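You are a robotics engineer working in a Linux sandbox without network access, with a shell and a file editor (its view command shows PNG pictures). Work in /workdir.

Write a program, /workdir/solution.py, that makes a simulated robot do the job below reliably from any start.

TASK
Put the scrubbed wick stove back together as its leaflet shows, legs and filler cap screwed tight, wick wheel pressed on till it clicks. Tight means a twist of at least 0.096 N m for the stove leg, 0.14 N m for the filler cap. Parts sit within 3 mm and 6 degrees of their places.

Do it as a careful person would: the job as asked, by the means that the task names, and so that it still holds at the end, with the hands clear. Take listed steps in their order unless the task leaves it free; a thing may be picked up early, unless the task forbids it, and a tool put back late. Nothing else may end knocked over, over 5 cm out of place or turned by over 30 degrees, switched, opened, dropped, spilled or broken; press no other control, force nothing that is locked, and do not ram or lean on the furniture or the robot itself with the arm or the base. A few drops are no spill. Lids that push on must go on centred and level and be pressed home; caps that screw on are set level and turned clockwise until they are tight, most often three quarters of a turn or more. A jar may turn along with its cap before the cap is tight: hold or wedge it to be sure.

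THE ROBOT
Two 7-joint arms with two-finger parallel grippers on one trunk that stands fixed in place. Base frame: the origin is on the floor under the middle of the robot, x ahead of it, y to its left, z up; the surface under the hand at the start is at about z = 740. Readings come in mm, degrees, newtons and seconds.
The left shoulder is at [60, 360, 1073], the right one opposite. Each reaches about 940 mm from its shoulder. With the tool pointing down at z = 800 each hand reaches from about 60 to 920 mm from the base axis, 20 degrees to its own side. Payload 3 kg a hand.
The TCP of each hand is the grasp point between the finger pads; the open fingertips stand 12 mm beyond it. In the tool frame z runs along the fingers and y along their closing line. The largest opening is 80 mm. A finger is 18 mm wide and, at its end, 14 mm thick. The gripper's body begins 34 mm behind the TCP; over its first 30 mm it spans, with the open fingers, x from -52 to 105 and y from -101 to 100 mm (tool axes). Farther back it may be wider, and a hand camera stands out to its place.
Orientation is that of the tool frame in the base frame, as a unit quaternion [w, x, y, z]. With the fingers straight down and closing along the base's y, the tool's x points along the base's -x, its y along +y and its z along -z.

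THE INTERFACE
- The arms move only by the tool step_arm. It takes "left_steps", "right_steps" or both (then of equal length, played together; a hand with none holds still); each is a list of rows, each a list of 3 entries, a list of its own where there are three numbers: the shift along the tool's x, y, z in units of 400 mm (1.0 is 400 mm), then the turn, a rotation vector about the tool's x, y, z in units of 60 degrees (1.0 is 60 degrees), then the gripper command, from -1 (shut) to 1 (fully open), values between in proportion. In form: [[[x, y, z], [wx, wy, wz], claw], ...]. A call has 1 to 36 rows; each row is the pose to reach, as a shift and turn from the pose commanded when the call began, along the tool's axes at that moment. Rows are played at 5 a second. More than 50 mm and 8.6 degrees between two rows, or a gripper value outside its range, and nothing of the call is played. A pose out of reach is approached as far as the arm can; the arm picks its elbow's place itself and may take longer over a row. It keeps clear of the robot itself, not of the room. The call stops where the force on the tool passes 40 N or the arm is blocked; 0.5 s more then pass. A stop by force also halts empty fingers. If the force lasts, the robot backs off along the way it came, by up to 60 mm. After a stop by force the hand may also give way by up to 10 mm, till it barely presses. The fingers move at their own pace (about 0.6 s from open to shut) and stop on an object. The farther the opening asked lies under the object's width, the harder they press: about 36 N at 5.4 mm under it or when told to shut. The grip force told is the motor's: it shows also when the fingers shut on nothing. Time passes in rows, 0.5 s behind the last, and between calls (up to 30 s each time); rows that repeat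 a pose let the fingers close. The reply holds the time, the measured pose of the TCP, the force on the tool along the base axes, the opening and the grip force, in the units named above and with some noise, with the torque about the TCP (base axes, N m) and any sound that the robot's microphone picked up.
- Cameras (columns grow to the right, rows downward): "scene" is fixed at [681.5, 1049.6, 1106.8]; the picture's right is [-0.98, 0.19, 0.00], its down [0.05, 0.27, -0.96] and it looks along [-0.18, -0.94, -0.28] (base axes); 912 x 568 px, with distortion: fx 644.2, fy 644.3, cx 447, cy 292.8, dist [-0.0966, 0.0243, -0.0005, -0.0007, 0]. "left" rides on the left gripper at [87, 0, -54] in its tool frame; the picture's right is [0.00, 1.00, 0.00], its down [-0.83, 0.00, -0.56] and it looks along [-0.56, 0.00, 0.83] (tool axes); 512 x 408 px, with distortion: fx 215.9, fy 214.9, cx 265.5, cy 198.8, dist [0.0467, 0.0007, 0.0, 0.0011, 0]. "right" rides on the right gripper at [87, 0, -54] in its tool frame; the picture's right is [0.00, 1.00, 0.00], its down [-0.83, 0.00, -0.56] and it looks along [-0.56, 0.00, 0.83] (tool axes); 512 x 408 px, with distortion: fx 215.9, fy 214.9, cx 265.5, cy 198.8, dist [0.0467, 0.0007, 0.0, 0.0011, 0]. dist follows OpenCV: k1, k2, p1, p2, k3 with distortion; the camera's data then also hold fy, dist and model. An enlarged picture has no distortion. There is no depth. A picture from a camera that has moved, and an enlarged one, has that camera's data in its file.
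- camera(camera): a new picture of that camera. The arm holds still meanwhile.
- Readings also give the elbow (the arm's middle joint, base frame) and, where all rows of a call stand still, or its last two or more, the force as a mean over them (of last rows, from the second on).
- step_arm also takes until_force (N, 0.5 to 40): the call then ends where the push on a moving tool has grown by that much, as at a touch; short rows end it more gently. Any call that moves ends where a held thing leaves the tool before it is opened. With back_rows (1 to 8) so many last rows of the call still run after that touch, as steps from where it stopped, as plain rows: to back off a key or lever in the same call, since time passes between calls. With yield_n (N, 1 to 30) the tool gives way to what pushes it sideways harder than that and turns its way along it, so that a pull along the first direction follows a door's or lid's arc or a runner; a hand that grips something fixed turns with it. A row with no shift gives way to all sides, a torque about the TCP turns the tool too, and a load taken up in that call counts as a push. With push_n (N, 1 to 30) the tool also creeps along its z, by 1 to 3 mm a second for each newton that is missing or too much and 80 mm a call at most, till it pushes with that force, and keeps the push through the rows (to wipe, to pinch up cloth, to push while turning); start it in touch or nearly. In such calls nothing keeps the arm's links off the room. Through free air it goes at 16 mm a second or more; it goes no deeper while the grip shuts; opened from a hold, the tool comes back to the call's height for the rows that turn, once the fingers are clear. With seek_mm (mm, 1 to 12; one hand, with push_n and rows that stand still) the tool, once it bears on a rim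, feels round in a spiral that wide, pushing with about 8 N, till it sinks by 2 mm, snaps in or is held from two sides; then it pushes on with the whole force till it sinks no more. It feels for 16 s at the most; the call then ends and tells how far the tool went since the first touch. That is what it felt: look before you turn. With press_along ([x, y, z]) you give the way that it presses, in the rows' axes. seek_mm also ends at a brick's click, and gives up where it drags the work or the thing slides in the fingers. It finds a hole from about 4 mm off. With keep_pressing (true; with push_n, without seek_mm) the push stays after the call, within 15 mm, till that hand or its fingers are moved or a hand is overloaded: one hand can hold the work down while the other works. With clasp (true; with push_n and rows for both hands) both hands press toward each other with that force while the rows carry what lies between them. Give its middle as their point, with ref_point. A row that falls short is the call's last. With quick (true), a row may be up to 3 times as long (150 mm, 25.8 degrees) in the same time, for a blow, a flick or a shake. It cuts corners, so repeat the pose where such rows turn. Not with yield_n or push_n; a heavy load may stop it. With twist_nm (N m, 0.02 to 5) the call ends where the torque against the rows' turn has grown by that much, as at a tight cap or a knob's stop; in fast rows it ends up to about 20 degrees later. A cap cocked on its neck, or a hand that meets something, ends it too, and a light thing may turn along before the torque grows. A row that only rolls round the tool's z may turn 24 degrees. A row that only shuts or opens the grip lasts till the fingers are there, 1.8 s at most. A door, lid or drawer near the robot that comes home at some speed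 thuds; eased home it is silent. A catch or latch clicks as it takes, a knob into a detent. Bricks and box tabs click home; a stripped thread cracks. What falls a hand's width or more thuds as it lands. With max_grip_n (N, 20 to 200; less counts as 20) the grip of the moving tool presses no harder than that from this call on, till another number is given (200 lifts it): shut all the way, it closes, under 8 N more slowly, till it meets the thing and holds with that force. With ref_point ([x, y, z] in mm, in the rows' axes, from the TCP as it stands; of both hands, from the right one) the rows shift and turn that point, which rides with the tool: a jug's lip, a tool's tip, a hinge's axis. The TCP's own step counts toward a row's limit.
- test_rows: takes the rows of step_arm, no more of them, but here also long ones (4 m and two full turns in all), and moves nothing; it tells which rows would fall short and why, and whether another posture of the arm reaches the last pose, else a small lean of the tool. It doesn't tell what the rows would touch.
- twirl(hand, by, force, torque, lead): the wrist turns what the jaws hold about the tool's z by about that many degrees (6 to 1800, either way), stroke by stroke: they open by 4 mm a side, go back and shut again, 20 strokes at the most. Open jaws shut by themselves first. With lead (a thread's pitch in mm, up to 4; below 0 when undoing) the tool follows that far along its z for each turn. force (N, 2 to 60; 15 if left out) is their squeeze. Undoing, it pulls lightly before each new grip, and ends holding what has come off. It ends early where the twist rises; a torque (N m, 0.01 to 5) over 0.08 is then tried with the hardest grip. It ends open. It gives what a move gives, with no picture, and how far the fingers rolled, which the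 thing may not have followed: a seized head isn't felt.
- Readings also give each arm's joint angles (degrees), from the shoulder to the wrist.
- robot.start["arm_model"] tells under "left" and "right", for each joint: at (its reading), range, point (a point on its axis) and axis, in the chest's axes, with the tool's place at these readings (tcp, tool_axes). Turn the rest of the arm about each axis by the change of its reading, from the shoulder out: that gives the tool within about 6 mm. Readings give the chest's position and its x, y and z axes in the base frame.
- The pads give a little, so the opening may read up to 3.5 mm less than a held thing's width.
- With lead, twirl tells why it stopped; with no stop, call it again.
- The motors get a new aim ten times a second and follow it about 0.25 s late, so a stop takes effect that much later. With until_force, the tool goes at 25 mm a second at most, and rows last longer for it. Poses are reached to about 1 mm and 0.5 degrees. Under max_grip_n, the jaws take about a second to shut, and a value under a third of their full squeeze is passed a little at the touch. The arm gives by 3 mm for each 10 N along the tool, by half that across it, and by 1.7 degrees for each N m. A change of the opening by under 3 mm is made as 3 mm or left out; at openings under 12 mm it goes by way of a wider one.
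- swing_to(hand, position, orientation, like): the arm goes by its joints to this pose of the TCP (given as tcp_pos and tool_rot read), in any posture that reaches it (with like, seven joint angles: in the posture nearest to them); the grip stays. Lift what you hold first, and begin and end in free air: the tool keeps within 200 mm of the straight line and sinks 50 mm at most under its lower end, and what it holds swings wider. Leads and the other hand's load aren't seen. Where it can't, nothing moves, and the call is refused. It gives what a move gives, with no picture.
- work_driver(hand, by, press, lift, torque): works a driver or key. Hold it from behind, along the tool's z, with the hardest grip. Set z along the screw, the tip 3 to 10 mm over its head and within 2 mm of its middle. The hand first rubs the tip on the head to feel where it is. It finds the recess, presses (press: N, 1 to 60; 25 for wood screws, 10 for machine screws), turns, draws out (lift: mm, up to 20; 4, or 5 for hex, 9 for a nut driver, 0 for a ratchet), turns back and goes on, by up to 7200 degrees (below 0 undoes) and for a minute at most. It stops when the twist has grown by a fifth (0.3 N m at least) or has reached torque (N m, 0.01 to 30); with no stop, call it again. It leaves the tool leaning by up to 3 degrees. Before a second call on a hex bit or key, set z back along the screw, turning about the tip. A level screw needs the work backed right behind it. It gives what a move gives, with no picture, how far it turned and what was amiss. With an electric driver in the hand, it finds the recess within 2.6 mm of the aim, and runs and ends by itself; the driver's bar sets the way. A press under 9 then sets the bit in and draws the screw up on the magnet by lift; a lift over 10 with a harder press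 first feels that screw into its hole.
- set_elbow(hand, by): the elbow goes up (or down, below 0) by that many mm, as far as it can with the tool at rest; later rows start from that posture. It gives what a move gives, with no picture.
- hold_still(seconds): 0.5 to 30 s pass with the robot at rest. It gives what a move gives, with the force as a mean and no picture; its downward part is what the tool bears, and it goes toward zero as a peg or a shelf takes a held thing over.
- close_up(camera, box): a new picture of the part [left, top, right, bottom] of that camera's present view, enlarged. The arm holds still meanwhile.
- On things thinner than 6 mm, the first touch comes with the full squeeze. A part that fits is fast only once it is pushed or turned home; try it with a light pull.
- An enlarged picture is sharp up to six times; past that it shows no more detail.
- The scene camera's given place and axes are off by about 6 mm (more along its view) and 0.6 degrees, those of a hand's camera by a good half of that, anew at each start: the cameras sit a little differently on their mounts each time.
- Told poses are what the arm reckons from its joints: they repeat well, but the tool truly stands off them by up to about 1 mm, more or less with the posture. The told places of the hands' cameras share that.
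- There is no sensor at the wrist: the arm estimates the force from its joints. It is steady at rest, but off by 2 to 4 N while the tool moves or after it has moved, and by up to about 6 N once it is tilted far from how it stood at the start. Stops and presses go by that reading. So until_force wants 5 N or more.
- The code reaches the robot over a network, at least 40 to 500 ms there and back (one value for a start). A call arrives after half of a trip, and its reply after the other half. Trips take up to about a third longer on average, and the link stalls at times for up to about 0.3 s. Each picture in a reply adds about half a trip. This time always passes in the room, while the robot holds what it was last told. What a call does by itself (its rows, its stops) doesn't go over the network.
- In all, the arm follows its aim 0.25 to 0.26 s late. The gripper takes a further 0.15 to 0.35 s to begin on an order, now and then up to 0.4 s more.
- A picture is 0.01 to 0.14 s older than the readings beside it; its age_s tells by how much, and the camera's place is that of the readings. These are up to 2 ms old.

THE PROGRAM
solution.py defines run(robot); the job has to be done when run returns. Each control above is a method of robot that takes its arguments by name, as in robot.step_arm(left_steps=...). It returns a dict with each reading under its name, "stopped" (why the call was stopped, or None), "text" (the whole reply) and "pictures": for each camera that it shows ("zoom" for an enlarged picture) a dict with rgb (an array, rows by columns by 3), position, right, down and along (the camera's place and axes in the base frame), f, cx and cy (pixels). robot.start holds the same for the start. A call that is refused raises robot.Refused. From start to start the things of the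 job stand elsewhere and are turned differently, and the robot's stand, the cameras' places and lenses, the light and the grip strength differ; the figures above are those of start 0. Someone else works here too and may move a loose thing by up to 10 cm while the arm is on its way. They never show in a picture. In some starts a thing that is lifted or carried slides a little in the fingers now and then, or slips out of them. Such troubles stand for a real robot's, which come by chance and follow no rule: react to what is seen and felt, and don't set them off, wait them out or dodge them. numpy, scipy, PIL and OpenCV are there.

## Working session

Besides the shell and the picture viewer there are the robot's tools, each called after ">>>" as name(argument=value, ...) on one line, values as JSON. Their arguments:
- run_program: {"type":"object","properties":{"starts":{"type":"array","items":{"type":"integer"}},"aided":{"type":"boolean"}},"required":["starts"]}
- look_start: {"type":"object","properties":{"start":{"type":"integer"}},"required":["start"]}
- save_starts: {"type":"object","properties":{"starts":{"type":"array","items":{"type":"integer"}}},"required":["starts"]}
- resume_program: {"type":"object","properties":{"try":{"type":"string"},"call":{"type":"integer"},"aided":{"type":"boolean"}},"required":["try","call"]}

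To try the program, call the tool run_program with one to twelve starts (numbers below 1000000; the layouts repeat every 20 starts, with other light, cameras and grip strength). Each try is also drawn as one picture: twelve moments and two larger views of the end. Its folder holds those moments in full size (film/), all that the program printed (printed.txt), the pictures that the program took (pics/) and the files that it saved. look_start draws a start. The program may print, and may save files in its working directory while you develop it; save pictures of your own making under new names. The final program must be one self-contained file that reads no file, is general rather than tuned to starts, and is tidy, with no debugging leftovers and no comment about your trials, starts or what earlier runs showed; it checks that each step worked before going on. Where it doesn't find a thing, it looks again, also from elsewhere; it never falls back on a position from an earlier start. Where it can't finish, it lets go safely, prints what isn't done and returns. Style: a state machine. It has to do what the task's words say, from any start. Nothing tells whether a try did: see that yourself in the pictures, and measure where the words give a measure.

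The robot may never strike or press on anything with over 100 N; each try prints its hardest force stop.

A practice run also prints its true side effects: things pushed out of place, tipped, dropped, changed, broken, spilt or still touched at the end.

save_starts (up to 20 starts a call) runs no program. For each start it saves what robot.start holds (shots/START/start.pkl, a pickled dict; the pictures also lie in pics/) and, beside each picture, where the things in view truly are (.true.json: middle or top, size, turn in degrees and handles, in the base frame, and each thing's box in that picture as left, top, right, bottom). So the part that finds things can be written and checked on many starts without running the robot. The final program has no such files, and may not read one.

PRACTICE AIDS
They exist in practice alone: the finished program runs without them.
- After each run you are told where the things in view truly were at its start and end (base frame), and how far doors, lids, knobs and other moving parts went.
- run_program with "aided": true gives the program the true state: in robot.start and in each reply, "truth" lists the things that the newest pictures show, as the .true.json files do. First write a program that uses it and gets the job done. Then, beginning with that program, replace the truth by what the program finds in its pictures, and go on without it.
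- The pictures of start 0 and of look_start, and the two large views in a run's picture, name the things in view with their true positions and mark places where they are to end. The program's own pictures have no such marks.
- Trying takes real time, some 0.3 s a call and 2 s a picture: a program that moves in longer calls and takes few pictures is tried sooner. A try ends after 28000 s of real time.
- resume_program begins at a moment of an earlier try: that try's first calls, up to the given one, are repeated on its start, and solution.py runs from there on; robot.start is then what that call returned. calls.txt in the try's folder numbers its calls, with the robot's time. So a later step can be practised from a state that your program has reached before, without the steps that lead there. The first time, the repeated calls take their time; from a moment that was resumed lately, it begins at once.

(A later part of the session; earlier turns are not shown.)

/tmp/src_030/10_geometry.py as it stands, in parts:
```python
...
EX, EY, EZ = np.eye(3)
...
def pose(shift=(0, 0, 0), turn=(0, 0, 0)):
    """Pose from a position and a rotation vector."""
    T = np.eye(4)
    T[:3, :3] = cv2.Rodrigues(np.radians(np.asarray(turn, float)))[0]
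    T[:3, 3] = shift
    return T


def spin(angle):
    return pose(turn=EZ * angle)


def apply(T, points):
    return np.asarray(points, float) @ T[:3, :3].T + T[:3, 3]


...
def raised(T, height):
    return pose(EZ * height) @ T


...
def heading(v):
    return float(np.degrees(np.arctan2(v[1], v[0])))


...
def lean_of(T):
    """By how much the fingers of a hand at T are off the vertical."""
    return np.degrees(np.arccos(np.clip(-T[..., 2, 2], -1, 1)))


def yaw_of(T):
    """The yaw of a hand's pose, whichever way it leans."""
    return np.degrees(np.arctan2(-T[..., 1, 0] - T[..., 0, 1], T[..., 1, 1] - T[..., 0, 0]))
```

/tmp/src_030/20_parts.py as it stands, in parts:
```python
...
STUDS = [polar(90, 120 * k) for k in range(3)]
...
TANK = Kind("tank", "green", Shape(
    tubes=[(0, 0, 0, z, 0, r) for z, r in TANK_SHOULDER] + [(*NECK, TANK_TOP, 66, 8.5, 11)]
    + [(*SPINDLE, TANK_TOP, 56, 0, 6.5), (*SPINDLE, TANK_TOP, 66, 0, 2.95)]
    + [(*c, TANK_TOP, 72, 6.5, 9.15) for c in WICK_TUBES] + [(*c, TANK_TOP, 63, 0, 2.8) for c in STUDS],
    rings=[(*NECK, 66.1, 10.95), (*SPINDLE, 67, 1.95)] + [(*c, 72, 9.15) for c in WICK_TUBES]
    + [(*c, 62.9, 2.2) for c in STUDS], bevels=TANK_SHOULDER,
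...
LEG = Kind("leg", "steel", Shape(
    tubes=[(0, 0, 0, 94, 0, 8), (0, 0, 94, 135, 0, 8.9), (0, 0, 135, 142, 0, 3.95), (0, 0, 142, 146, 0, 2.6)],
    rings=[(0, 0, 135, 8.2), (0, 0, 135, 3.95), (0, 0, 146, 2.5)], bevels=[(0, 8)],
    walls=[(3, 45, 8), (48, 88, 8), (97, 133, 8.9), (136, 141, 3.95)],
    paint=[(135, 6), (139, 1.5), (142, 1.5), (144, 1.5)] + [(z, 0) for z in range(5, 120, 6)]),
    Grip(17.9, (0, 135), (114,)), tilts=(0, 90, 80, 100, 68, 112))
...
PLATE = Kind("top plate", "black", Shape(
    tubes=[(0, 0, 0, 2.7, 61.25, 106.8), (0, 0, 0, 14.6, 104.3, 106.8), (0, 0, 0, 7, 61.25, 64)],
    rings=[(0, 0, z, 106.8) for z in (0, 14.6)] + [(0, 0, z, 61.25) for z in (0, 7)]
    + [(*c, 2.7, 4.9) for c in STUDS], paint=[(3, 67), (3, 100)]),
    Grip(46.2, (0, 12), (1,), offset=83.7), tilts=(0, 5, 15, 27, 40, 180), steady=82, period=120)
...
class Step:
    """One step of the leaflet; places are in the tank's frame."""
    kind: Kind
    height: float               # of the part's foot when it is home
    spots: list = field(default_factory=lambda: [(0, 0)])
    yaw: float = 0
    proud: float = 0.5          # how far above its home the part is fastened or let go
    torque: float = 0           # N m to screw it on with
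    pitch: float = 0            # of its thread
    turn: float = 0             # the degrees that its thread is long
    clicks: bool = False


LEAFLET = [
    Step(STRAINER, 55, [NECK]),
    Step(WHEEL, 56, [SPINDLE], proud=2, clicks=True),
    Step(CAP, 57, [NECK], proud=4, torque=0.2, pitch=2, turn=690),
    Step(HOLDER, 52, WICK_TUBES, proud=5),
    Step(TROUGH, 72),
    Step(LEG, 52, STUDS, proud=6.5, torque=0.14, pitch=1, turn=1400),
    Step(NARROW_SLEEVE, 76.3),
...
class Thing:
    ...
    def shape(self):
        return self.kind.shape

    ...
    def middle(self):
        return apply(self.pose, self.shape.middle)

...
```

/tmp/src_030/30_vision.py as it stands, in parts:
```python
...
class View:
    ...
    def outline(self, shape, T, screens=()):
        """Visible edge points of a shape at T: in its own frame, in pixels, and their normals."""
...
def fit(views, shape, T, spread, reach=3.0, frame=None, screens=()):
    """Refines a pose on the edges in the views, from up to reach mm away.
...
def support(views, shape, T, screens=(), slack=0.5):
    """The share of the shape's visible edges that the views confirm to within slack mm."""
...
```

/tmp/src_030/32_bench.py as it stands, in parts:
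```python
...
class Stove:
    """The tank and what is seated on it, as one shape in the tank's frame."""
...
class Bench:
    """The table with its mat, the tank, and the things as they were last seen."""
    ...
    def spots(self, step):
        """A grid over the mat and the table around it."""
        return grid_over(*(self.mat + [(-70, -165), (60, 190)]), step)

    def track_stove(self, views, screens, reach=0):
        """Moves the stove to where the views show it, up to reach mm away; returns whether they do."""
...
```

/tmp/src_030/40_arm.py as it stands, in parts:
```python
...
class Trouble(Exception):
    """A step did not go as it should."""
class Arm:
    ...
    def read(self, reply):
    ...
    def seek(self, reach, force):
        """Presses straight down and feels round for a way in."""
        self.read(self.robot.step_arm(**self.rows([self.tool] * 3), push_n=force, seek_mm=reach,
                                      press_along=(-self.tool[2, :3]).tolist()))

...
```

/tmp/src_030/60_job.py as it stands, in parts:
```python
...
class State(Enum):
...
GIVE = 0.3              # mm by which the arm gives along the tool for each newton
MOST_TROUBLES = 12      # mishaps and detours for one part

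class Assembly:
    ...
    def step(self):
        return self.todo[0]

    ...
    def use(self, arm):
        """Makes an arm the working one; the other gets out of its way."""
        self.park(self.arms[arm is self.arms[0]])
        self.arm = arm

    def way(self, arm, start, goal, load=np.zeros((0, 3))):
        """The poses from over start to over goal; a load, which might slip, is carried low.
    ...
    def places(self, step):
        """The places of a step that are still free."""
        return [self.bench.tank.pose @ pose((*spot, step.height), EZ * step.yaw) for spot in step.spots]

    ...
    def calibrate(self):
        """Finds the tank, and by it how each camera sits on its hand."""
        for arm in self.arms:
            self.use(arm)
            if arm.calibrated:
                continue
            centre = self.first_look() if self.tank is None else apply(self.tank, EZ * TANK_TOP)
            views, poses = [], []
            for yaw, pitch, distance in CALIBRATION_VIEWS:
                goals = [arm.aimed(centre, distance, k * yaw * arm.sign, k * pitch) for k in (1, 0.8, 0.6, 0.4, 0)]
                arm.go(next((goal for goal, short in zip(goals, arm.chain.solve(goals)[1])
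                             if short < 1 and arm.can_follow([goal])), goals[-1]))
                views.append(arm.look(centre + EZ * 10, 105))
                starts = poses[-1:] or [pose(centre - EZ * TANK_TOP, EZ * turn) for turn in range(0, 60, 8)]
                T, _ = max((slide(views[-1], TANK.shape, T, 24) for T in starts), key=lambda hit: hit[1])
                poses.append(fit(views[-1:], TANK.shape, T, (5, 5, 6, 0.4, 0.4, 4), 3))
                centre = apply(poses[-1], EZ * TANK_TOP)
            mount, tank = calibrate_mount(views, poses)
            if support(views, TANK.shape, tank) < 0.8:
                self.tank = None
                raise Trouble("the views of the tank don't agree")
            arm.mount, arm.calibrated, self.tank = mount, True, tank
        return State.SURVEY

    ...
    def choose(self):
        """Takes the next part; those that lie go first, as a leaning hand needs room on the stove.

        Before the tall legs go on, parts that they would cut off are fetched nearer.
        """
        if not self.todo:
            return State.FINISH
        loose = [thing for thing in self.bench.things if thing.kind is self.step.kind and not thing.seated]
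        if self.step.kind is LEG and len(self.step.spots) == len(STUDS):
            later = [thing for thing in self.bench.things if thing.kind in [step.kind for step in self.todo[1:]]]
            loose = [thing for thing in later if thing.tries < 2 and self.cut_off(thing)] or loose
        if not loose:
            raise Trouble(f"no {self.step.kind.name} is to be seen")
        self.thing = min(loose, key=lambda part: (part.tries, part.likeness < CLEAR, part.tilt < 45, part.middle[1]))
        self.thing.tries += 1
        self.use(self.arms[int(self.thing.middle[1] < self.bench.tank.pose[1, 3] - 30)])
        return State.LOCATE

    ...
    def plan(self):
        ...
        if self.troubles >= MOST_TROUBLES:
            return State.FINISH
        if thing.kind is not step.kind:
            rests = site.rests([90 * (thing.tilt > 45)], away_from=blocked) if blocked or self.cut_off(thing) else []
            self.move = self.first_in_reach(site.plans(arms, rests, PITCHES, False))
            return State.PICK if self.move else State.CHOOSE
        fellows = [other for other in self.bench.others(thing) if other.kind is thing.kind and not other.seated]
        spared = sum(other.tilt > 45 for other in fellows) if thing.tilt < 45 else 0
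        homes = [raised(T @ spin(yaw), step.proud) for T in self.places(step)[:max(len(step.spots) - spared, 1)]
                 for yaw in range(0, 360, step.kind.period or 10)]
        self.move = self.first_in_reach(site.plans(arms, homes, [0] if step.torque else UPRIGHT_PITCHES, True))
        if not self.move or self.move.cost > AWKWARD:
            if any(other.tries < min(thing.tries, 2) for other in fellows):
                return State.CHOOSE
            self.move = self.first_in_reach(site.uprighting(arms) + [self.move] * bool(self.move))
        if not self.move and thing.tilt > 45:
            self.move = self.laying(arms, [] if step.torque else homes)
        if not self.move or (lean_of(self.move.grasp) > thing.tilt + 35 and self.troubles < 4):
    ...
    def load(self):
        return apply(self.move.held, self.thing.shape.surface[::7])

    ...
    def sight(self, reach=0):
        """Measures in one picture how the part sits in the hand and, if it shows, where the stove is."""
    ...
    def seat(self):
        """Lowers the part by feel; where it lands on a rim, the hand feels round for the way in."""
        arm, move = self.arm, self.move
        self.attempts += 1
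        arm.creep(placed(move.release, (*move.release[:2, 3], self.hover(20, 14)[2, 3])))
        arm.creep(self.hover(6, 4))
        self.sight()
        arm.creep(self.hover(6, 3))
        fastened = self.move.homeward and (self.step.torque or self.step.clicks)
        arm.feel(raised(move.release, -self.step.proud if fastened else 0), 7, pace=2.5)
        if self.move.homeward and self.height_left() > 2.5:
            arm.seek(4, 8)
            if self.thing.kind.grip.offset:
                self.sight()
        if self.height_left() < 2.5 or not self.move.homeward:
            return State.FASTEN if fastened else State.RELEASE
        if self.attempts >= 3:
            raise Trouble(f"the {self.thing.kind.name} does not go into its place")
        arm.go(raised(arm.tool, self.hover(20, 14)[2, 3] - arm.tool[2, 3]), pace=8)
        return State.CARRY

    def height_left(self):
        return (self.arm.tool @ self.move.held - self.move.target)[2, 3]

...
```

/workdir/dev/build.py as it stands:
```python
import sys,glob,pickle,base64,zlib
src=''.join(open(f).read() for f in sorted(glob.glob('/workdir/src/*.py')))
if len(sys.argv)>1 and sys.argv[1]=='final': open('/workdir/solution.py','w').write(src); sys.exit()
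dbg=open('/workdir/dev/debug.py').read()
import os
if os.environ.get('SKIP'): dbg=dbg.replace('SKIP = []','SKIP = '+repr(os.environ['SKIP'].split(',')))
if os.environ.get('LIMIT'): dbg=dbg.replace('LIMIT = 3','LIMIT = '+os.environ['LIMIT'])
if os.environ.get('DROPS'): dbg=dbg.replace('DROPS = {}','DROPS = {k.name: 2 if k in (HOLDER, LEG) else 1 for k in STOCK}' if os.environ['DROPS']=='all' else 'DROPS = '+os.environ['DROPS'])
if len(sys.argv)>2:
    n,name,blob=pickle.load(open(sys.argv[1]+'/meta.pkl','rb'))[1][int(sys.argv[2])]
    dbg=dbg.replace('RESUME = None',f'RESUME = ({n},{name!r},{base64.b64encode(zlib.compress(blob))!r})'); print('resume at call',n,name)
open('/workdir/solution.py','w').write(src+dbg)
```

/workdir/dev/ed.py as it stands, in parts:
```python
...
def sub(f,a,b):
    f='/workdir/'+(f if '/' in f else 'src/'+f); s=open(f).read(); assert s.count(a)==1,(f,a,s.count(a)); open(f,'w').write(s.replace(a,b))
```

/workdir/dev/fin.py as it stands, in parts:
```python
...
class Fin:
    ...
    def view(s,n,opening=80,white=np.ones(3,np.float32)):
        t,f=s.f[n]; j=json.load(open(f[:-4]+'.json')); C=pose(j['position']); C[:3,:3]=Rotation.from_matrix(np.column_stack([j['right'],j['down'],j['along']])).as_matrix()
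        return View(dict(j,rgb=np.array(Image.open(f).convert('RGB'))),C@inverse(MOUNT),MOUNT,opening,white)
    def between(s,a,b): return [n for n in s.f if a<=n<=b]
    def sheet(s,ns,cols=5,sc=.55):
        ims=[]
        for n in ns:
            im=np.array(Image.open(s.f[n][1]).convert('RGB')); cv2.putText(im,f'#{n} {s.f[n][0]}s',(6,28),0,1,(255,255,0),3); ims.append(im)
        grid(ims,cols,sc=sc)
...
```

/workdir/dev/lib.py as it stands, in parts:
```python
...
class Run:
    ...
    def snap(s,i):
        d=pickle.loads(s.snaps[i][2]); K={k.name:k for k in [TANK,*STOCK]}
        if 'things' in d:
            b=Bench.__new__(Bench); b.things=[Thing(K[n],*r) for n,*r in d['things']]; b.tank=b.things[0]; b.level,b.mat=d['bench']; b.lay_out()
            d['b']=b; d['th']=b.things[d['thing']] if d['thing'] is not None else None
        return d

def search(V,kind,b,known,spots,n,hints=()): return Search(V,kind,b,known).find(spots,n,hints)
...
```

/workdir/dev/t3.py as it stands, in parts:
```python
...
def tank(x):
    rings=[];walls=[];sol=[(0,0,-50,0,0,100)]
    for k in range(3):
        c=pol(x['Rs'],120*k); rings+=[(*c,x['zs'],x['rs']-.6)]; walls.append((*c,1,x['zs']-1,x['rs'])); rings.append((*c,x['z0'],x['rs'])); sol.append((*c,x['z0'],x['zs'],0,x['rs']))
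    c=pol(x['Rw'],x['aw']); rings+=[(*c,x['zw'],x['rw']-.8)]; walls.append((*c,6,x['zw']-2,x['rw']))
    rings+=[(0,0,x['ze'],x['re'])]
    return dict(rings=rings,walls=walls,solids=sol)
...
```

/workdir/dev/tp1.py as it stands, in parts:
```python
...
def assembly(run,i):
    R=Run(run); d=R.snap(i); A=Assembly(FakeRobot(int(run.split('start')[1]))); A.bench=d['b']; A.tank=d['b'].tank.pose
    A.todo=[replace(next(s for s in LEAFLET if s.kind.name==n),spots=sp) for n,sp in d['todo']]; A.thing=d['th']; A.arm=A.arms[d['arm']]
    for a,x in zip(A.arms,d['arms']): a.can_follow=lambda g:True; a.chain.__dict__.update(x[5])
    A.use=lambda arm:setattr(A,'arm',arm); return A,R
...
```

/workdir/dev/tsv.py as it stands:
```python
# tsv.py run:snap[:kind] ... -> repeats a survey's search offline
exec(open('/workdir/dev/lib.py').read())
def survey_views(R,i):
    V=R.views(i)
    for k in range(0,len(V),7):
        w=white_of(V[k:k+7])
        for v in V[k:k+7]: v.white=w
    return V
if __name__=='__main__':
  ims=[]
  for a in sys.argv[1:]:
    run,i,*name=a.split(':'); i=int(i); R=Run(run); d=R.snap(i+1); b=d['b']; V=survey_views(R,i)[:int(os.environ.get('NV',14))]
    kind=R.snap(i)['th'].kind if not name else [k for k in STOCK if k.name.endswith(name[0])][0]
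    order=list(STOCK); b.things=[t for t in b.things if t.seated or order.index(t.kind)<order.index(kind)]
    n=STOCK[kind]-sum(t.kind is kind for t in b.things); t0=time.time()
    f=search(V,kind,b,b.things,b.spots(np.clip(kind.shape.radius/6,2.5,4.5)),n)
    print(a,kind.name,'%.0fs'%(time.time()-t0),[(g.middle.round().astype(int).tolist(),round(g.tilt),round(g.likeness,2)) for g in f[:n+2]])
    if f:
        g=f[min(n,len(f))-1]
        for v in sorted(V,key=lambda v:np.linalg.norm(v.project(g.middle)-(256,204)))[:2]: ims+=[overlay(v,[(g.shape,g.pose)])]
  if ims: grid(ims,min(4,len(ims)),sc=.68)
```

View /tmp/m.png

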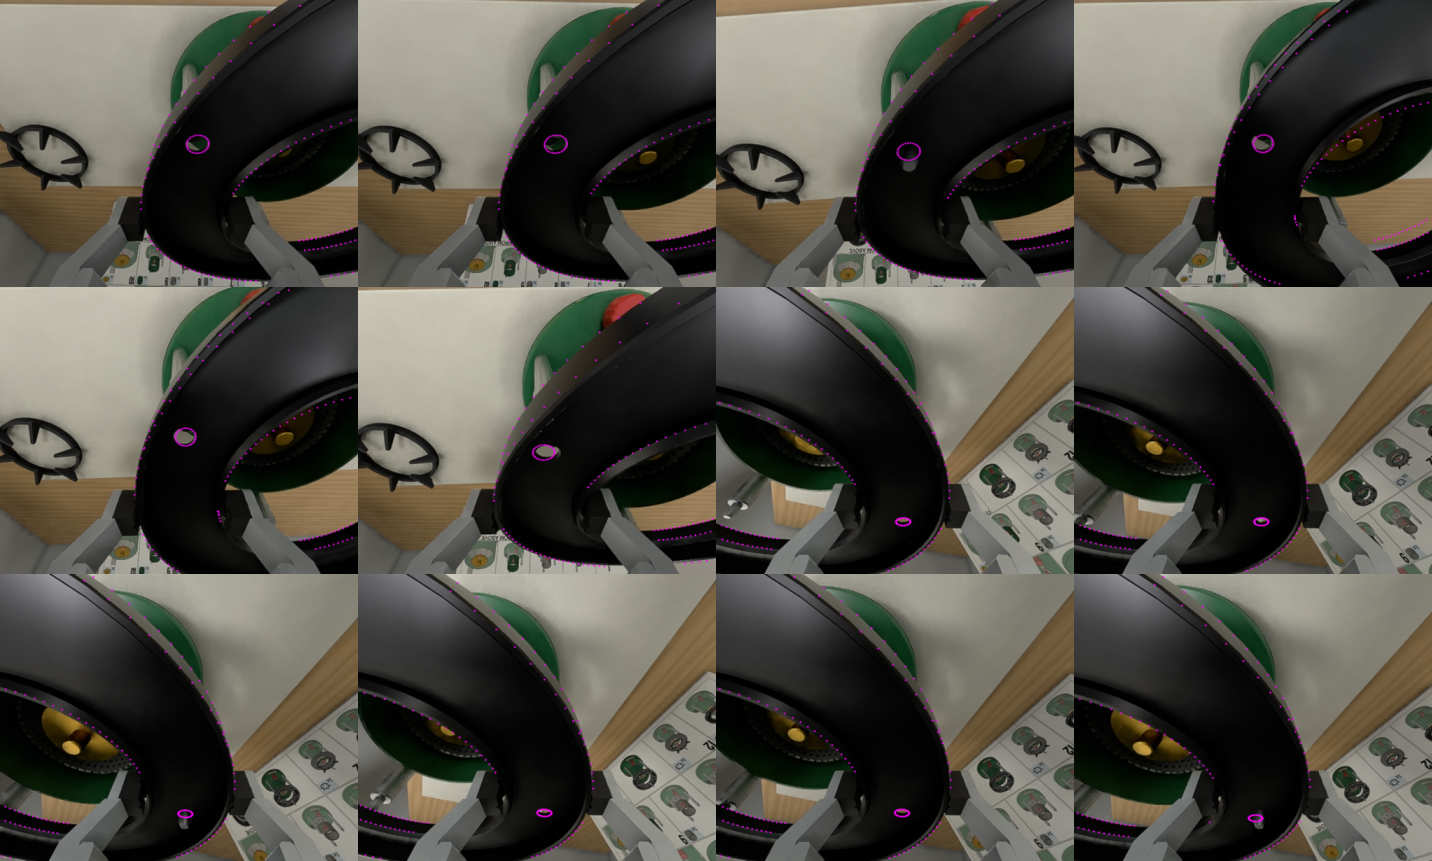

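```bash
cd /workdir; cat > /tmp/c614.py <<'E'
exec(open('/workdir/dev/fin.py').read())
F=Fin('030_start614')
ml,mr,tl,tr=pickle.load(open('/tmp/c614.pkl','rb'))
print([(n,F.f[n][0]) for n in F.f if 520<n<610])
def V(n,op=46,m=ml):
    v=F.view(n,op); v.mount=m; return v
def bench(T):
    b=Bench.__new__(Bench); b.tank=Thing(TANK,T,seated=True); b.level=T[2,3]; b.things=[b.tank]
    for st in LEAFLET[:-2]:
        b.things+=[Thing(st.kind,T@pose((*s,st.height),EZ*st.yaw),seated=True) for s in st.spots]
    return b
def show(name,b,vs,scr):
    st=Stove(b.tank,b.things); print(name,b.tank.pose[:3,3],'yaw %.2f'%heading(b.tank.pose[:3,0]),'share %.2f'%support(vs,st,b.tank.pose,scr,1.0),'n',[len(v.outline(st,b.tank.pose,scr)[0]) for v in vs])
vs=[V(n,80) for n in (608,610,612,614,616,618,620)]+[V(n,80,mr) for n in (624,626,628,630,632,634,636)]
for name,u in (('left',vs[:7]),('right',vs[7:]),('both',vs)):
    b=bench(tr); b.track_stove(u,[],110); show('survey '+name,b,u,[])
    for k in range(2): b.track_stove(u,[],110); show('   again',b,u,[])
b=bench(tr)
H1=None
for n,y in ((653,-59),(656,-59),(660,-57),(688,11),(691,11),(695,8),(699,9),(702,8)):
    v=V(n); side=1 if n<680 else -1
    held=pose((0,side*83.7,15 if n<680 else 11))@pose(turn=EX*180)@spin(y)
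    T=fit([v],PLATE.shape,v.tool@held,(3,1,3,3,3,3),3,v.tool); th=Thing(PLATE,T)
    r=b.track_stove([v],[th],25 if n in(653,688,699) else 0); show(f'{n} {r}',b,[v],[th])
    c=bench(tr); show('      at calibrated',c,[v],[th])
E
python /tmp/c614.py
```

```text
[(522, '1389.3'), (525, '1394.4'), (531, '1404.3'), (533, '1410.5'), (536, '1421.6'), (539, '1426.7'), (543, '1435.0'), (551, '1448.7'), (554, '1453.4'), (560, '1468.0'), (562, '1471.7'), (564, '1476.7'), (566, '1480.5'), (570, '1490.8'), (578, '1506.0'), (581, '1509.6'), (587, '1518.4'), (589, '1522.1'), (592, '1532.8'), (594, '1536.6'), (598, '1549.3'), (608, '1567.8')]
survey left [554.94  45.91 748.55] yaw 0.28 share 0.72 n [1827, 1169, 23, 0, 0, 1272, 1784]
   again [554.94  45.91 748.55] yaw 0.29 share 0.72 n [1827, 1170, 23, 0, 0, 1272, 1784]
   again [554.94  45.91 748.55] yaw 0.29 share 0.72 n [1827, 1170, 23, 0, 0, 1272, 1784]
survey right [554.38  44.58 748.55] yaw 0.18 share 0.79 n [1829, 1282, 94, 0, 23, 1331, 1794]
   again [554.38  44.58 748.55] yaw 0.19 share 0.79 n [1829, 1282, 94, 0, 23, 1331, 1794]
   again [554.39  44.58 748.55] yaw 0.19 share 0.79 n [1829, 1282, 94, 0, 23, 1331, 1794]
survey both [554.61  44.97 748.55] yaw 0.11 share 0.70 n [1829, 1161, 22, 0, 0, 1255, 1785, 1831, 1280, 89, 0, 23, 1332, 1797]
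   again [554.63  45.01 748.55] yaw 0.13 share 0.70 n [1830, 1161, 22, 0, 0, 1255, 1786, 1831, 1279, 89, 0, 23, 1333, 1796]
   again [554.63  45.02 748.55] yaw 0.13 share 0.70 n [1830, 1161, 22, 0, 0, 1256, 1786, 1831, 1279, 89, 0, 23, 1333, 1795]
653 True [555.53  45.63 748.55] yaw 0.43 share 0.49 n [331]
      at calibrated [554.56  44.6  748.55] yaw -0.17 share 0.49 n [340]
656 True [554.65  45.7  748.55] yaw 0.35 share 0.46 n [359]
      at calibrated [554.56  44.6  748.55] yaw -0.17 share 0.44 n [362]
660 True [555.72  45.61 748.55] yaw -0.09 share 0.48 n [377]
      at calibrated [554.56  44.6  748.55] yaw -0.17 share 0.43 n [386]
688 True [552.94  39.58 748.55] yaw 1.65 share 0.69 n [342]
      at calibrated [554.56  44.6  748.55] yaw -0.17 share 0.31 n [328]
691 True [552.48  39.44 748.55] yaw 1.83 share 0.72 n [335]
      at calibrated [554.56  44.6  748.55] yaw -0.17 share 0.27 n [320]
695 False [552.48  39.44 748.55] yaw 1.83 share 0.43 n [311]
      at calibrated [554.56  44.6  748.55] yaw -0.17 share 0.29 n [311]
699 True [556.15  39.66 748.55] yaw 2.95 share 0.74 n [349]
      at calibrated [554.56  44.6  748.55] yaw -0.17 share 0.33 n [325]
702 True [555.93  39.67 748.55] yaw 3.17 share 0.69 n [331]
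      at calibrated [554.56  44.6  748.55] yaw -0.17 share 0.28 n [303]
```

```bash
cd /workdir; grep -n "calibrated" src/*.py dev/*.py | grep -v "^dev/fin"; grep -h -i -m3 "calib\|mount" runs/029_start5*/log.txt runs/029_start4*/log.txt 2>/dev/null | cut -c1-200 | head -40; python - <<'E'
exec(open('/workdir/dev/lib.py').read())
for d in sorted(glob.glob('/workdir/runs/02[89]_*')):
    try:
        R=Run(os.path.basename(d)); s=R.snap(5); b=s['b']; print(os.path.basename(d),b.tank.pose[:3,3],b.mat.ravel(),'front gap',round(b.tank.pose[0,3]-b.mat[0,0]))
    except Exception as e: pass
print(STUDS,TANK.shape.radius)
E
```

```text
src/10_geometry.py:3:Each hand camera is calibrated on the tank.  A state machine then takes the parts one by one:
src/40_arm.py:22:        self.calibrated = False
src/60_job.py:145:            if arm.calibrated:
src/60_job.py:162:            arm.mount, arm.calibrated, self.tank = mount, True, tank
src/60_job.py:531:        return State.SURVEY if all(arm.calibrated for arm in self.arms) else State.CALIBRATE
dev/debug.py:32:    d = dict(arms=[(a.mount, a.white, a.calibrated, a.claw, a.clicked, a.chain.__dict__, {k: (v if k != 'rgb' else v.shape) for k, v in a.lens.items()}) for a in A.arms], arm=A.arms.index(A.arm),
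dev/debug.py:46:        a.mount, a.white, a.calibrated, a.claw, a.clicked = mount, white, cal, claw, sounds; A.arms.append(a)
[0] #0 t0 r0 CALIBRATE 
[0] #0 t0 r0 CALIBRATE 
[0] #0 t0 r0 CALIBRATE 
[0] #0 t0 r0 CALIBRATE 
[2] #23 t34 r38 CALIBRATE 
[0] #0 t0 r0 CALIBRATE 
[0] #0 t0 r0 CALIBRATE 
[0] #0 t0 r0 CALIBRATE 
[0] #0 t0 r0 CALIBRATE 
[0] #0 t0 r0 CALIBRATE 
[0] #0 t0 r0 CALIBRATE 
[0] #0 t0 r0 CALIBRATE 
[0] #0 t0 r0 CALIBRATE 
028_start401 [ 455.17 -105.19  749.19] [ 341. -543.  699.  336.] front gap 114
028_start403 [455.57 -54.91 749.08] [ 341. -493.  700.  386.] front gap 115
028_start405 [604.8   43.68 749.89] [ 491. -395.  849.  484.] front gap 114
028_start407 [504.5  -53.71 749.53] [ 390. -493.  749.  387.] front gap 114
028_start408 [505.15 -55.   750.58] [ 390. -495.  749.  385.] front gap 115
028_start411 [455.26  -6.15 748.8 ] [ 341. -444.  700.  435.] front gap 114
028_start413 [454.94  -4.67 749.01] [ 341. -443.  699.  436.] front gap 114
028_start414 [555.44  44.64 749.54] [ 441. -394.  799.  485.] front gap 114
028_start416 [554.76 -55.29 749.64] [ 441. -495.  798.  385.] front gap 114
028_start417 [605.57  -5.06 750.27] [ 491. -443.  851.  436.] front gap 115
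028_start418 [505.51  -5.32 749.82] [ 391. -444.  749.  435.] front gap 115
028_start419 [455.3  -56.02 749.51] [ 341. -495.  699.  385.] front gap 114
029_start403 [455.37 -55.09 750.13] [ 341. -493.  699.  386.] front gap 114
029_start419 [455.06 -55.64 749.88] [ 341. -495.  699.  385.] front gap 114
029_start500 [555.43  45.32 749.75] [ 441. -394.  800.  486.] front gap 114
029_start502 [505.15 -55.29 749.05] [ 391. -493.  749.  386.] front gap 114
029_start503 [454.89 -54.07 750.05] [ 341. -492.  699.  386.] front gap 114
029_start504 [604.81 -54.93 749.73] [ 489. -494.  848.  386.] front gap 116
029_start506 [504.99  -4.58 749.3 ] [ 391. -443.  749.  435.] front gap 114
029_start507 [504.56 -56.18 749.79] [ 391. -495.  748.  384.] front gap 114
029_start509 [504.89  -5.11 749.74] [ 390. -444.  749.  435.] front gap 115
029_start510 [554.5   45.31 749.56] [ 440. -394.  797.  485.] front gap 115
029_start511 [454.76  -4.34 750.09] [ 341. -444.  700.  436.] front gap 114
029_start519 [453.96 -54.79 750.17] [ 340. -494.  698.  387.] front gap 114
[(np.float64(90.0), np.float64(0.0)), (np.float64(-44.99999999999998), np.float64(77.94228634059948)), (np.float64(-45.00000000000004), np.float64(-77.94228634059945))] 105.2
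```

```bash
cd /workdir; python - <<'E'
exec(open('/workdir/dev/fin.py').read())
F=Fin('030_start615')
for n in F.between(476,515):
    v=F.view(n); print(n,F.f[n][0],v.tool[:3,3],round(yaw_of(v.tool)),round(lean_of(v.tool)))
F.sheet(F.between(484,520)[:12],4,.6)
E
sed -n 484,506p runs/030_start615/calls.txt | awk '{printf "%s:%s:%s ", $1,$2,$4}'
```

```text
476 1084.9 [409.74  25.21 967.73] 40 0
479 1088.4 [408.92  23.01 944.61] 41 0
486 1202.4 [ 410.19    6.43 1029.05] 100 12
488 1206.2 [ 469.46   21.2  1018.41] -180 5
491 1216.3 [377.01 301.52 969.93] 0 12
493 1220.7 [403.01 357.76 959.48] -100 5
497 1228.1 [392.86 299.96 924.08] -93 0
507 1252.5 [ 416.21  -54.51 1086.13] 0 8
509 1254.8 [ 436.44  115.94 1086.58] 0 8
511 1257.2 [ 416.53  286.45 1085.07] 0 8
514 1260.7 [ 445.63  405.88 1086.73] 0 8
484:1200.6:step_arm 485:1202.2:step_arm 486:1202.4:close_up 487:1206.0:step_arm 488:1206.2:close_up 489:1213.0:step_arm 490:1216.1:step_arm 491:1216.3:close_up 492:1220.5:step_arm 493:1220.7:close_up 494:1224.8:test_rows 495:1226.7:step_arm 496:1228.0:step_arm 497:1228.1:close_up 498:1229.5:step_arm 499:1232.0:step_arm 500:1233.1:step_arm 501:1234.9:step_arm 502:1237.0:step_arm 503:1242.3:step_arm 504:1244.1:step_arm 505:1247.8:step_arm 506:1252.3:step_arm 
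```

View /tmp/m.png

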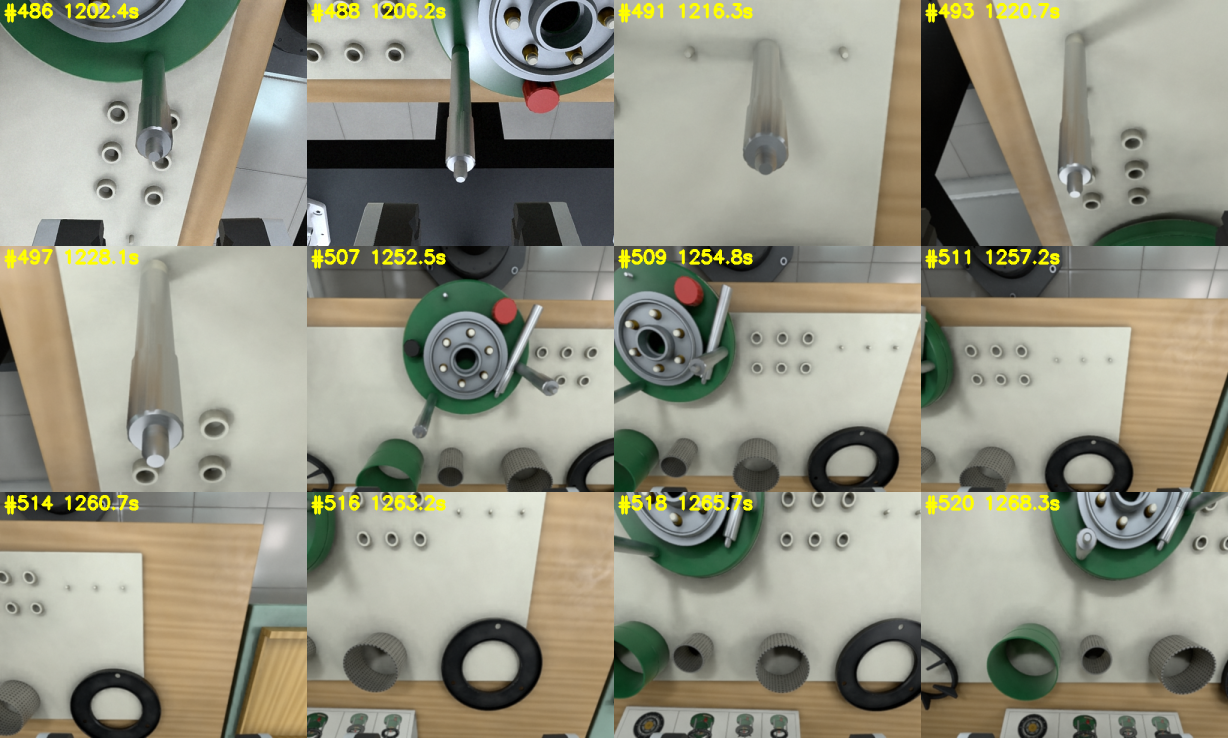

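```bash
cd /workdir; python - <<'E'
exec(open('/workdir/dev/ed.py').read())
sub('40_arm.py',"        self.calibrated = False\n","        self.level = None           # the height at which its camera, once calibrated, finds the tank's foot\n")
sub('60_job.py','''        for arm in self.arms:
            self.use(arm)
            if arm.calibrated:
                continue
''','''        for arm in self.arms:
            self.use(arm)
            if arm.level:
                continue
''')
sub('60_job.py','''            arm.mount, arm.calibrated, self.tank = mount, True, tank
        return State.SURVEY
''','''            arm.mount, arm.level, self.tank = mount, tank[2, 3], tank
        self.tank[2, 3] = np.mean([arm.level for arm in self.arms])
        for arm in self.arms:       # both cameras are to agree on heights
            arm.mount = pose(EZ * (arm.level - self.tank[2, 3])) @ arm.mount
        return State.SURVEY
''')
sub('60_job.py',"all(arm.calibrated for arm in self.arms)","all(arm.level for arm in self.arms)")
sub('60_job.py','''        if not self.todo:
            return State.FINISH
''','''        if not self.todo:
            return State.FINISH
        if self.bench.tank.pose[0, 3] < self.bench.mat[0, 0] + BRINK:
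            print("the stove stands too near the table's edge to be worked on")
            return State.FINISH
''')
sub('60_job.py','''        if not loose:
            raise Trouble(f"no {self.step.kind.name} is to be seen")
''','''        if not loose:
            self.troubles += 2      # a few surveys use up all the viewpoints
            raise Trouble(f"no {self.step.kind.name} is to be seen")
''')
sub('60_job.py','''MOST_TROUBLES = 12 ''','''BRINK = 50              # with its middle this near the mat's front edge, a push could tip the stove over it
MOST_TROUBLES = 12 ''')
sub('60_job.py','''        homes = [raised(T @ spin(yaw), step.proud) for T in self.places(step)[:max(len(step.spots) - spared, 1)]
''','''        choices = 1 if step.in_turn else max(len(step.spots) - spared, 1)
        homes = [raised(T @ spin(yaw), step.proud) for T in self.places(step)[:choices]
''')
sub('20_parts.py','''    clicks: bool = False
''','''    clicks: bool = False
    in_turn: bool = False       # whether the spots are filled in their order, to carry no tall part over another
''')
sub('20_parts.py',"Step(LEG, 52, STUDS, proud=6.5, torque=0.14, pitch=1, turn=1400),","Step(LEG, 52, sorted(STUDS, key=lambda stud: stud[1]), proud=6.5, torque=0.14, pitch=1, turn=1400, in_turn=True),")
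sub('60_job.py','''        if self.move.homeward and self.height_left() > 2.5:
            arm.seek(4, 8)
            if self.thing.kind.grip.offset:
                self.sight()
        if self.height_left() < 2.5 or not self.move.homeward:
''','''        if self.move.homeward and self.height_left() > 2.5:
            arm.seek(4, 8)
            if self.thing.kind.grip.offset:
                self.sight()
        if self.height_left() < (2.5 if fastened else 3.5) or not self.move.homeward:
''')
E
sed -i 's/a\.calibrated/a.level/g' dev/debug.py
grep -n "def pose\b\|^def pose" -A10 src/10_geometry.py; cat dev/tp1.py; python dev/build.py final; python dev/unused.py; awk 'length>120' solution.py; python -m pyflakes solution.py 2>&1 | head; grep -n "PLAN" runs/029_start503/log.txt | tail -12
```

```text
31:def pose(shift=(0, 0, 0), turn=(0, 0, 0)):
32-    """Pose from a position and a rotation vector."""
33-    T = np.eye(4)
34-    T[:3, :3] = cv2.Rodrigues(np.radians(np.asarray(turn, float)))[0]
35-    T[:3, 3] = shift
36-    return T
37-
38-
39-def spin(angle):
40-    return pose(turn=EZ * angle)
41-
# tp1.py run:snap(survey)[:kind] -> search + plan offline ; run:snap(PLAN) -> plan
exec(open('/workdir/dev/tplan.py').read().split("if __name__")[0]); exec(open('/workdir/dev/tsv.py').read().split("if __name__")[0])
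def assembly(run,i):
    R=Run(run); d=R.snap(i); A=Assembly(FakeRobot(int(run.split('start')[1]))); A.bench=d['b']; A.tank=d['b'].tank.pose
    A.todo=[replace(next(s for s in LEAFLET if s.kind.name==n),spots=sp) for n,sp in d['todo']]; A.thing=d['th']; A.arm=A.arms[d['arm']]
    for a,x in zip(A.arms,d['arms']): a.can_follow=lambda g:True; a.chain.__dict__.update(x[5])
    A.use=lambda arm:setattr(A,'arm',arm); return A,R
def show(A):
    for _ in range(5):
        th=A.thing; A.site=Site(A.bench,th); t0=time.time()
        try: st=A.plan()
        except Trouble as e: print('  !!',e,th.middle.round(),round(th.tilt),'%.0fs'%(time.time()-t0)); return
        m=A.move
        if st is not State.PICK: print('  ->',st,A.thing.kind.name,A.thing.middle.round()); continue
        print(f'  {th.kind.name:14s} {th.middle.round()} tilt {th.tilt:3.0f} {m.arm.side[0]} cost {m.cost:4.1f} w{m.width:.0f} yaw {yaw_of(m.grasp):4.0f}>{yaw_of(m.release):4.0f} lean {lean_of(m.grasp):2.0f}>{lean_of(m.release):2.0f} {"HOME" if m.homeward else "REST "+str(m.target[:2,3].round())} {time.time()-t0:.1f}s')
        if m.homeward: return
        th.pose=m.target
if __name__=='__main__':
  for a in sys.argv[1:]:
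    run,i,*name=a.split(':'); i=int(i); A,R=assembly(run,i); print(a)
    if R.snaps[i][1]=='SURVEY':
        A,R=assembly(run,i+1); kind=A.step.kind; b=A.bench; b.things=[t for t in b.things if t.seated or t.kind is not kind]
        f=search(survey_views(R,i)[:14],kind,b,b.things,b.spots(np.clip(kind.shape.radius/6,2.5,4.5)),len(A.step.spots))[:len(A.step.spots)]; b.things+=f; A.thing=f[-1]
    show(A)
[('calibrate', 1628), ('survey', 1663), ('choose', 1709), ('locate', 1731), ('carry', 1875), ('seat', 1900), ('fasten', 1924), ('verify', 1975), ('recover', 2010), ('finish', 2028)]
python3.13: No module named pyflakes
232:[85] #378 t787 r2024 PLAN wick holder
252:[91] #417 t866 r2152 PLAN wick holder
276:[99] #450 t950 r2324 PLAN wick trough
298:[107] #480 t1015 r2424 PLAN leg
324:[116] #512 t1185 r2873 PLAN leg
349:[125] #543 t1350 r3314 PLAN leg
375:[134] #573 t1495 r3684 PLAN narrow sleeve
397:[142] #602 t1549 r3763 PLAN wide sleeve
420:[150] #633 t1615 r3862 PLAN jacket
440:[158] #660 t1670 r3955 PLAN flame spreader
464:[166] #692 t1731 r4041 PLAN top plate
485:[174] #721 t1793 r4184 PLAN pot stand
```

```bash
cd /workdir; cat > /tmp/tl.py <<'E'
exec(open('/workdir/dev/tp1.py').read().split("if __name__=='__main__':\n  for a")[0])
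import re
for run in ['029_start503','029_start504','029_start510','029_start511','028_start401','028_start405']:
    i=int(re.search(r'\[(\d+)\][^\n]*PLAN leg',open(f'/workdir/runs/{run}/log.txt').read())[1])
    A,R=assembly(run,i); print(run,A.tank[:3,3]); A.step.spots=sorted(STUDS,key=lambda s:s[1])
    for k in range(3):
        A.thing=min((t for t in A.bench.things if t.kind is LEG and not t.seated),key=lambda t:t.middle[1]); A.arm=A.arms[0]
        show(A); m=A.move
        w=A.way(m.arm,raised(m.grasp,25),m.release,apply(m.held,A.thing.shape.surface[::7]))
        print('      to',m.target[:2,3],'top of way',round(max(T[2,3] for T in w)))
        A.thing.pose=A.places(A.step)[0]; A.thing.seated=True; del A.step.spots[0]
E
timeout 200 python /tmp/tl.py; cat > /tmp/tc.py <<'E'
exec(open('/workdir/dev/fin.py').read())
F=Fin('030_start614')
ml,mr,tl,tr=pickle.load(open('/tmp/c614.pkl','rb')); z=(tl[2,3]+tr[2,3])/2
for m,t,ns in((ml,tl,[7,10,13,16,19,22]),(mr,tr,[26,29,32,35,38,41])):
    vs=[F.view(n) for n in ns]
    for v in vs: v.mount=pose(EZ*(t[2,3]-z))@m
    T=fit(vs,TANK.shape,t,(3,3,3,0,0,1),2); print(t[:3,3],'->',T[:3,3],round(support(vs,TANK.shape,T),2))
E
python /tmp/tc.py
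```

```text
029_start503 [454.63 -54.04 750.05]
  leg            [395. 250. 823.] tilt   0 l cost  4.9 w18 yaw  -62> -60 lean  0> 0 HOME 0.2s
      to [ 409.92 -132.15] top of way 994
  leg            [395. 300. 823.] tilt   0 r cost  4.6 w18 yaw   40>  40 lean  0> 0 HOME 0.2s
      to [544.63 -53.7 ] top of way 983
  leg            [395. 350. 823.] tilt   0 l cost  5.9 w18 yaw  -50> -50 lean  0> 0 HOME 0.2s
      to [409.34  23.74] top of way 974
029_start504 [603.98 -55.   749.73]
  leg            [544. 250. 823.] tilt   0 l cost  2.7 w18 yaw  -39> -40 lean  0> 0 HOME 0.2s
      to [ 558.45 -132.63] top of way 994
  leg            [544. 301. 824.] tilt   0 l cost  3.2 w18 yaw  -39> -40 lean  0> 0 HOME 0.2s
      to [693.98 -55.61] top of way 982
  leg            [544. 350. 823.] tilt   1 l cost  2.7 w18 yaw   25>  20 lean  1> 0 HOME 0.2s
      to [559.52  23.25] top of way 974
029_start510 [554.37  45.09 749.56]
  leg            [494. 350. 823.] tilt   0 l cost  3.1 w18 yaw  -31> -30 lean  0> 0 HOME 0.2s
      to [509.95 -33.18] top of way 994
  leg            [494. 401. 823.] tilt   0 l cost  3.1 w18 yaw  -40> -40 lean  0> 0 HOME 0.2s
      to [644.37  45.76] top of way 982
  leg            [495. 451. 823.] tilt   0 l cost  3.3 w18 yaw  -61> -60 lean  0> 0 HOME 0.2s
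      to [508.79 122.7 ] top of way 974
029_start511 [454.63  -4.9  750.09]
  leg            [395. 300. 823.] tilt   0 r cost  5.3 w18 yaw   52>  50 lean  0> 0 HOME 0.2s
      to [409.88 -82.99] top of way 994
  leg            [394. 351. 823.] tilt   0 l cost  5.5 w18 yaw  -49> -50 lean  0> 0 HOME 0.2s
      to [544.63  -4.62] top of way 983
  leg            [394. 401. 823.] tilt   0 l cost  6.0 w18 yaw  -31> -30 lean  0> 0 HOME 0.2s
      to [409.39  72.9 ] top of way 974
028_start401 [ 453.35 -105.78  749.19]
  leg            [395. 200. 822.] tilt   0 l cost  4.3 w18 yaw  -52> -50 lean  0> 0 HOME 0.2s
      to [ 409.01 -184.11] top of way 994
  leg            [395. 250. 822.] tilt   0 r cost  4.5 w18 yaw   40>  40 lean  0> 0 HOME 0.2s
      to [ 543.34 -105.02] top of way 981
  leg            [395. 300. 822.] tilt   0 r cost  5.0 w18 yaw   50>  50 lean  0> 0 HOME 0.2s
      to [407.68 -28.23] top of way 973
028_start405 [602.45  42.46 749.89]
  -> State.CHOOSE leg [545. 348. 823.]
  -> State.CHOOSE leg [545. 348. 823.]
  -> State.CHOOSE leg [545. 348. 823.]
  -> State.CHOOSE leg [545. 348. 823.]
  -> State.CHOOSE leg [545. 348. 823.]
[555.81  46.09 750.5 ] -> [555.73  46.07 749.57] 0.9
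[554.56  44.6  748.55] -> [554.66  44.55 749.49] 0.9
Traceback (most recent call last):
  File "/tmp/tl.py", line 9, in <module>
    w=A.way(m.arm,raised(m.grasp,25),m.release,apply(m.held,A.thing.shape.surface[::7]))
            ^^^^^
AttributeError: 'NoneType' object has no attribute 'arm'
```

```bash
cd /workdir; grep -n -A6 "PLAN leg" runs/028_start405/log.txt | cut -c1-170 | head -40; cat > /tmp/tl2.py <<'E'
exec(open('/workdir/dev/tp1.py').read().split("if __name__=='__main__':\n  for a")[0])
import re
run='028_start405'; i=int(re.search(r'\[(\d+)\][^\n]*PLAN leg',open(f'/workdir/runs/{run}/log.txt').read())[1])
A,R=assembly(run,i); A.step.in_turn=False; show(A)
for t in A.bench.things:
    if not t.seated: print(t.kind.name,t.middle.round(),round(t.tilt))
E
python /tmp/tl2.py
```

```text
166:[64] #280 t621 r1856 PLAN leg
167-    left cost 11.6 yaw -83>-80 lean 0>0 home False -> PICK
168-[65] #281 t621 r1861 PICK leg
169-    #289 step_arm {'until_force': 18} p[544.3, 399.7, 900.7] F[0.7, -0.1, -0.4] w17.9 
170-    last look [-0.29  1.52 -0.  ] width 17.9 joints [ 17.   6. -22. 140.   5.  34. -91.]
171-[66] #289 t640 r1880 CARRY leg
172-    #292 in hand: shift [-1.12 -0.06  0.62] turn [ 0.15 -0.63  0.  ] support 0.82
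--
181:[70] #304 t661 r1925 PLAN leg
182-[71] #304 t661 r1925 CHOOSE 
183-[72] #304 t661 r1925 LOCATE wick holder
184-    at [602.83 474.48 769.89] by [-0.61  0.82 -0.  ] tilt 0.0 like 0.95 12s
185-[73] #308 t672 r1937 PLAN wick holder
186-    left cost 10.6 yaw 90>60 lean 45>45 home True -> LOCATE
187-[74] #309 t672 r1950 LOCATE leg
--
189:[75] #313 t685 r1969 PLAN leg
190-    left cost 11.6 yaw -2>0 lean 0>0 home False -> PICK
191-[76] #314 t685 r1976 PICK leg
192-    #322 step_arm {'until_force': 18} p[544.1, 448.3, 901.2] F[0.0, -0.9, -0.8] w18.0 
193-    last look [-0.54 -0.18 -0.  ] width 18.0 joints [-15.   6.   4. 139.  -1.  34. -11.]
194-[77] #322 t705 r1990 CARRY leg
195-    #325 in hand: shift [-0.68 -0.35  1.01] turn [-0.14 -0.31 -0.  ] support 0.82
--
204:[81] #337 t728 r2035 PLAN leg
205-[82] #337 t728 r2036 CHOOSE 
206-[83] #337 t728 r2036 LOCATE wick holder
207-    at [507.04 401.76 769.89] by [ 0.24 -0.3   0.  ] tilt 0.0 like 0.96 13s
208-[84] #341 t742 r2049 PLAN wick holder
209-    left cost 5.0 yaw 71>20 lean 15>15 home True -> PICK
210-[85] #342 t742 r2054 PICK wick holder
--
290:[117] #456 t1007 r2478 PLAN leg
291-    left cost 2.3 yaw -7>-10 lean 0>0 home True -> PICK
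292-[118] #457 t1007 r2483 PICK leg
293-    #465 step_arm {'until_force': 18} p[660.3, 205.5, 901.1] F[1.2, 0.5, -0.5] w17.9 
294-    last look [-1.78  0.53 -0.  ] width 17.9 joints [ 35.  26. -22. 111.  13.  45.  -2.]
295-[119] #465 t1026 r2504 CARRY leg
296-    #468 in hand: shift [-0.14 -0.23  0.  ] turn [-0.02 -0.1   0.  ] support 0.75
--
  -> State.CHOOSE leg [545. 398. 823.]
  -> State.CHOOSE leg [545. 398. 823.]
  -> State.CHOOSE leg [545. 398. 823.]
  -> State.CHOOSE leg [545. 398. 823.]
  -> State.CHOOSE leg [545. 398. 823.]
top plate [791. 432. 757.] 0
jacket [ 795. -101.  798.] 0
pot stand [ 761. -289.  766.] 0
wick trough [ 576. -156.  762.] 0
wide sleeve [778. 241. 786.] 0
narrow sleeve [867.  16. 782.] 16
flame spreader [ 590. -287.  762.] 0
leg [545. 348. 823.] 0
leg [545. 449. 823.] 0
leg [545. 398. 823.] 0
wick holder [603. 474. 770.] 0
wick holder [507. 402. 770.] 0
socket on the mat [582. 284. 755.] 0
socket on the mat [530. 239. 755.] 0
socket on the mat [530. 285. 755.] 0
socket on the mat [582. 192. 755.] 0
socket on the mat [530. 194. 755.] 0
socket on the mat [582. 238. 755.] 0
```

```bash
cd /workdir; python dev/build.py final; python -c "import solution; print('ok')"; md5sum solution.py; rm -rf /tmp/src_031; cp -r src /tmp/src_031; cp solution.py /tmp/solution_031.py; grep -n "open(\|pickle\|truth" solution.py
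```

```text
ok
18117939fb2d40d312f8b3740924e84f  solution.py
```

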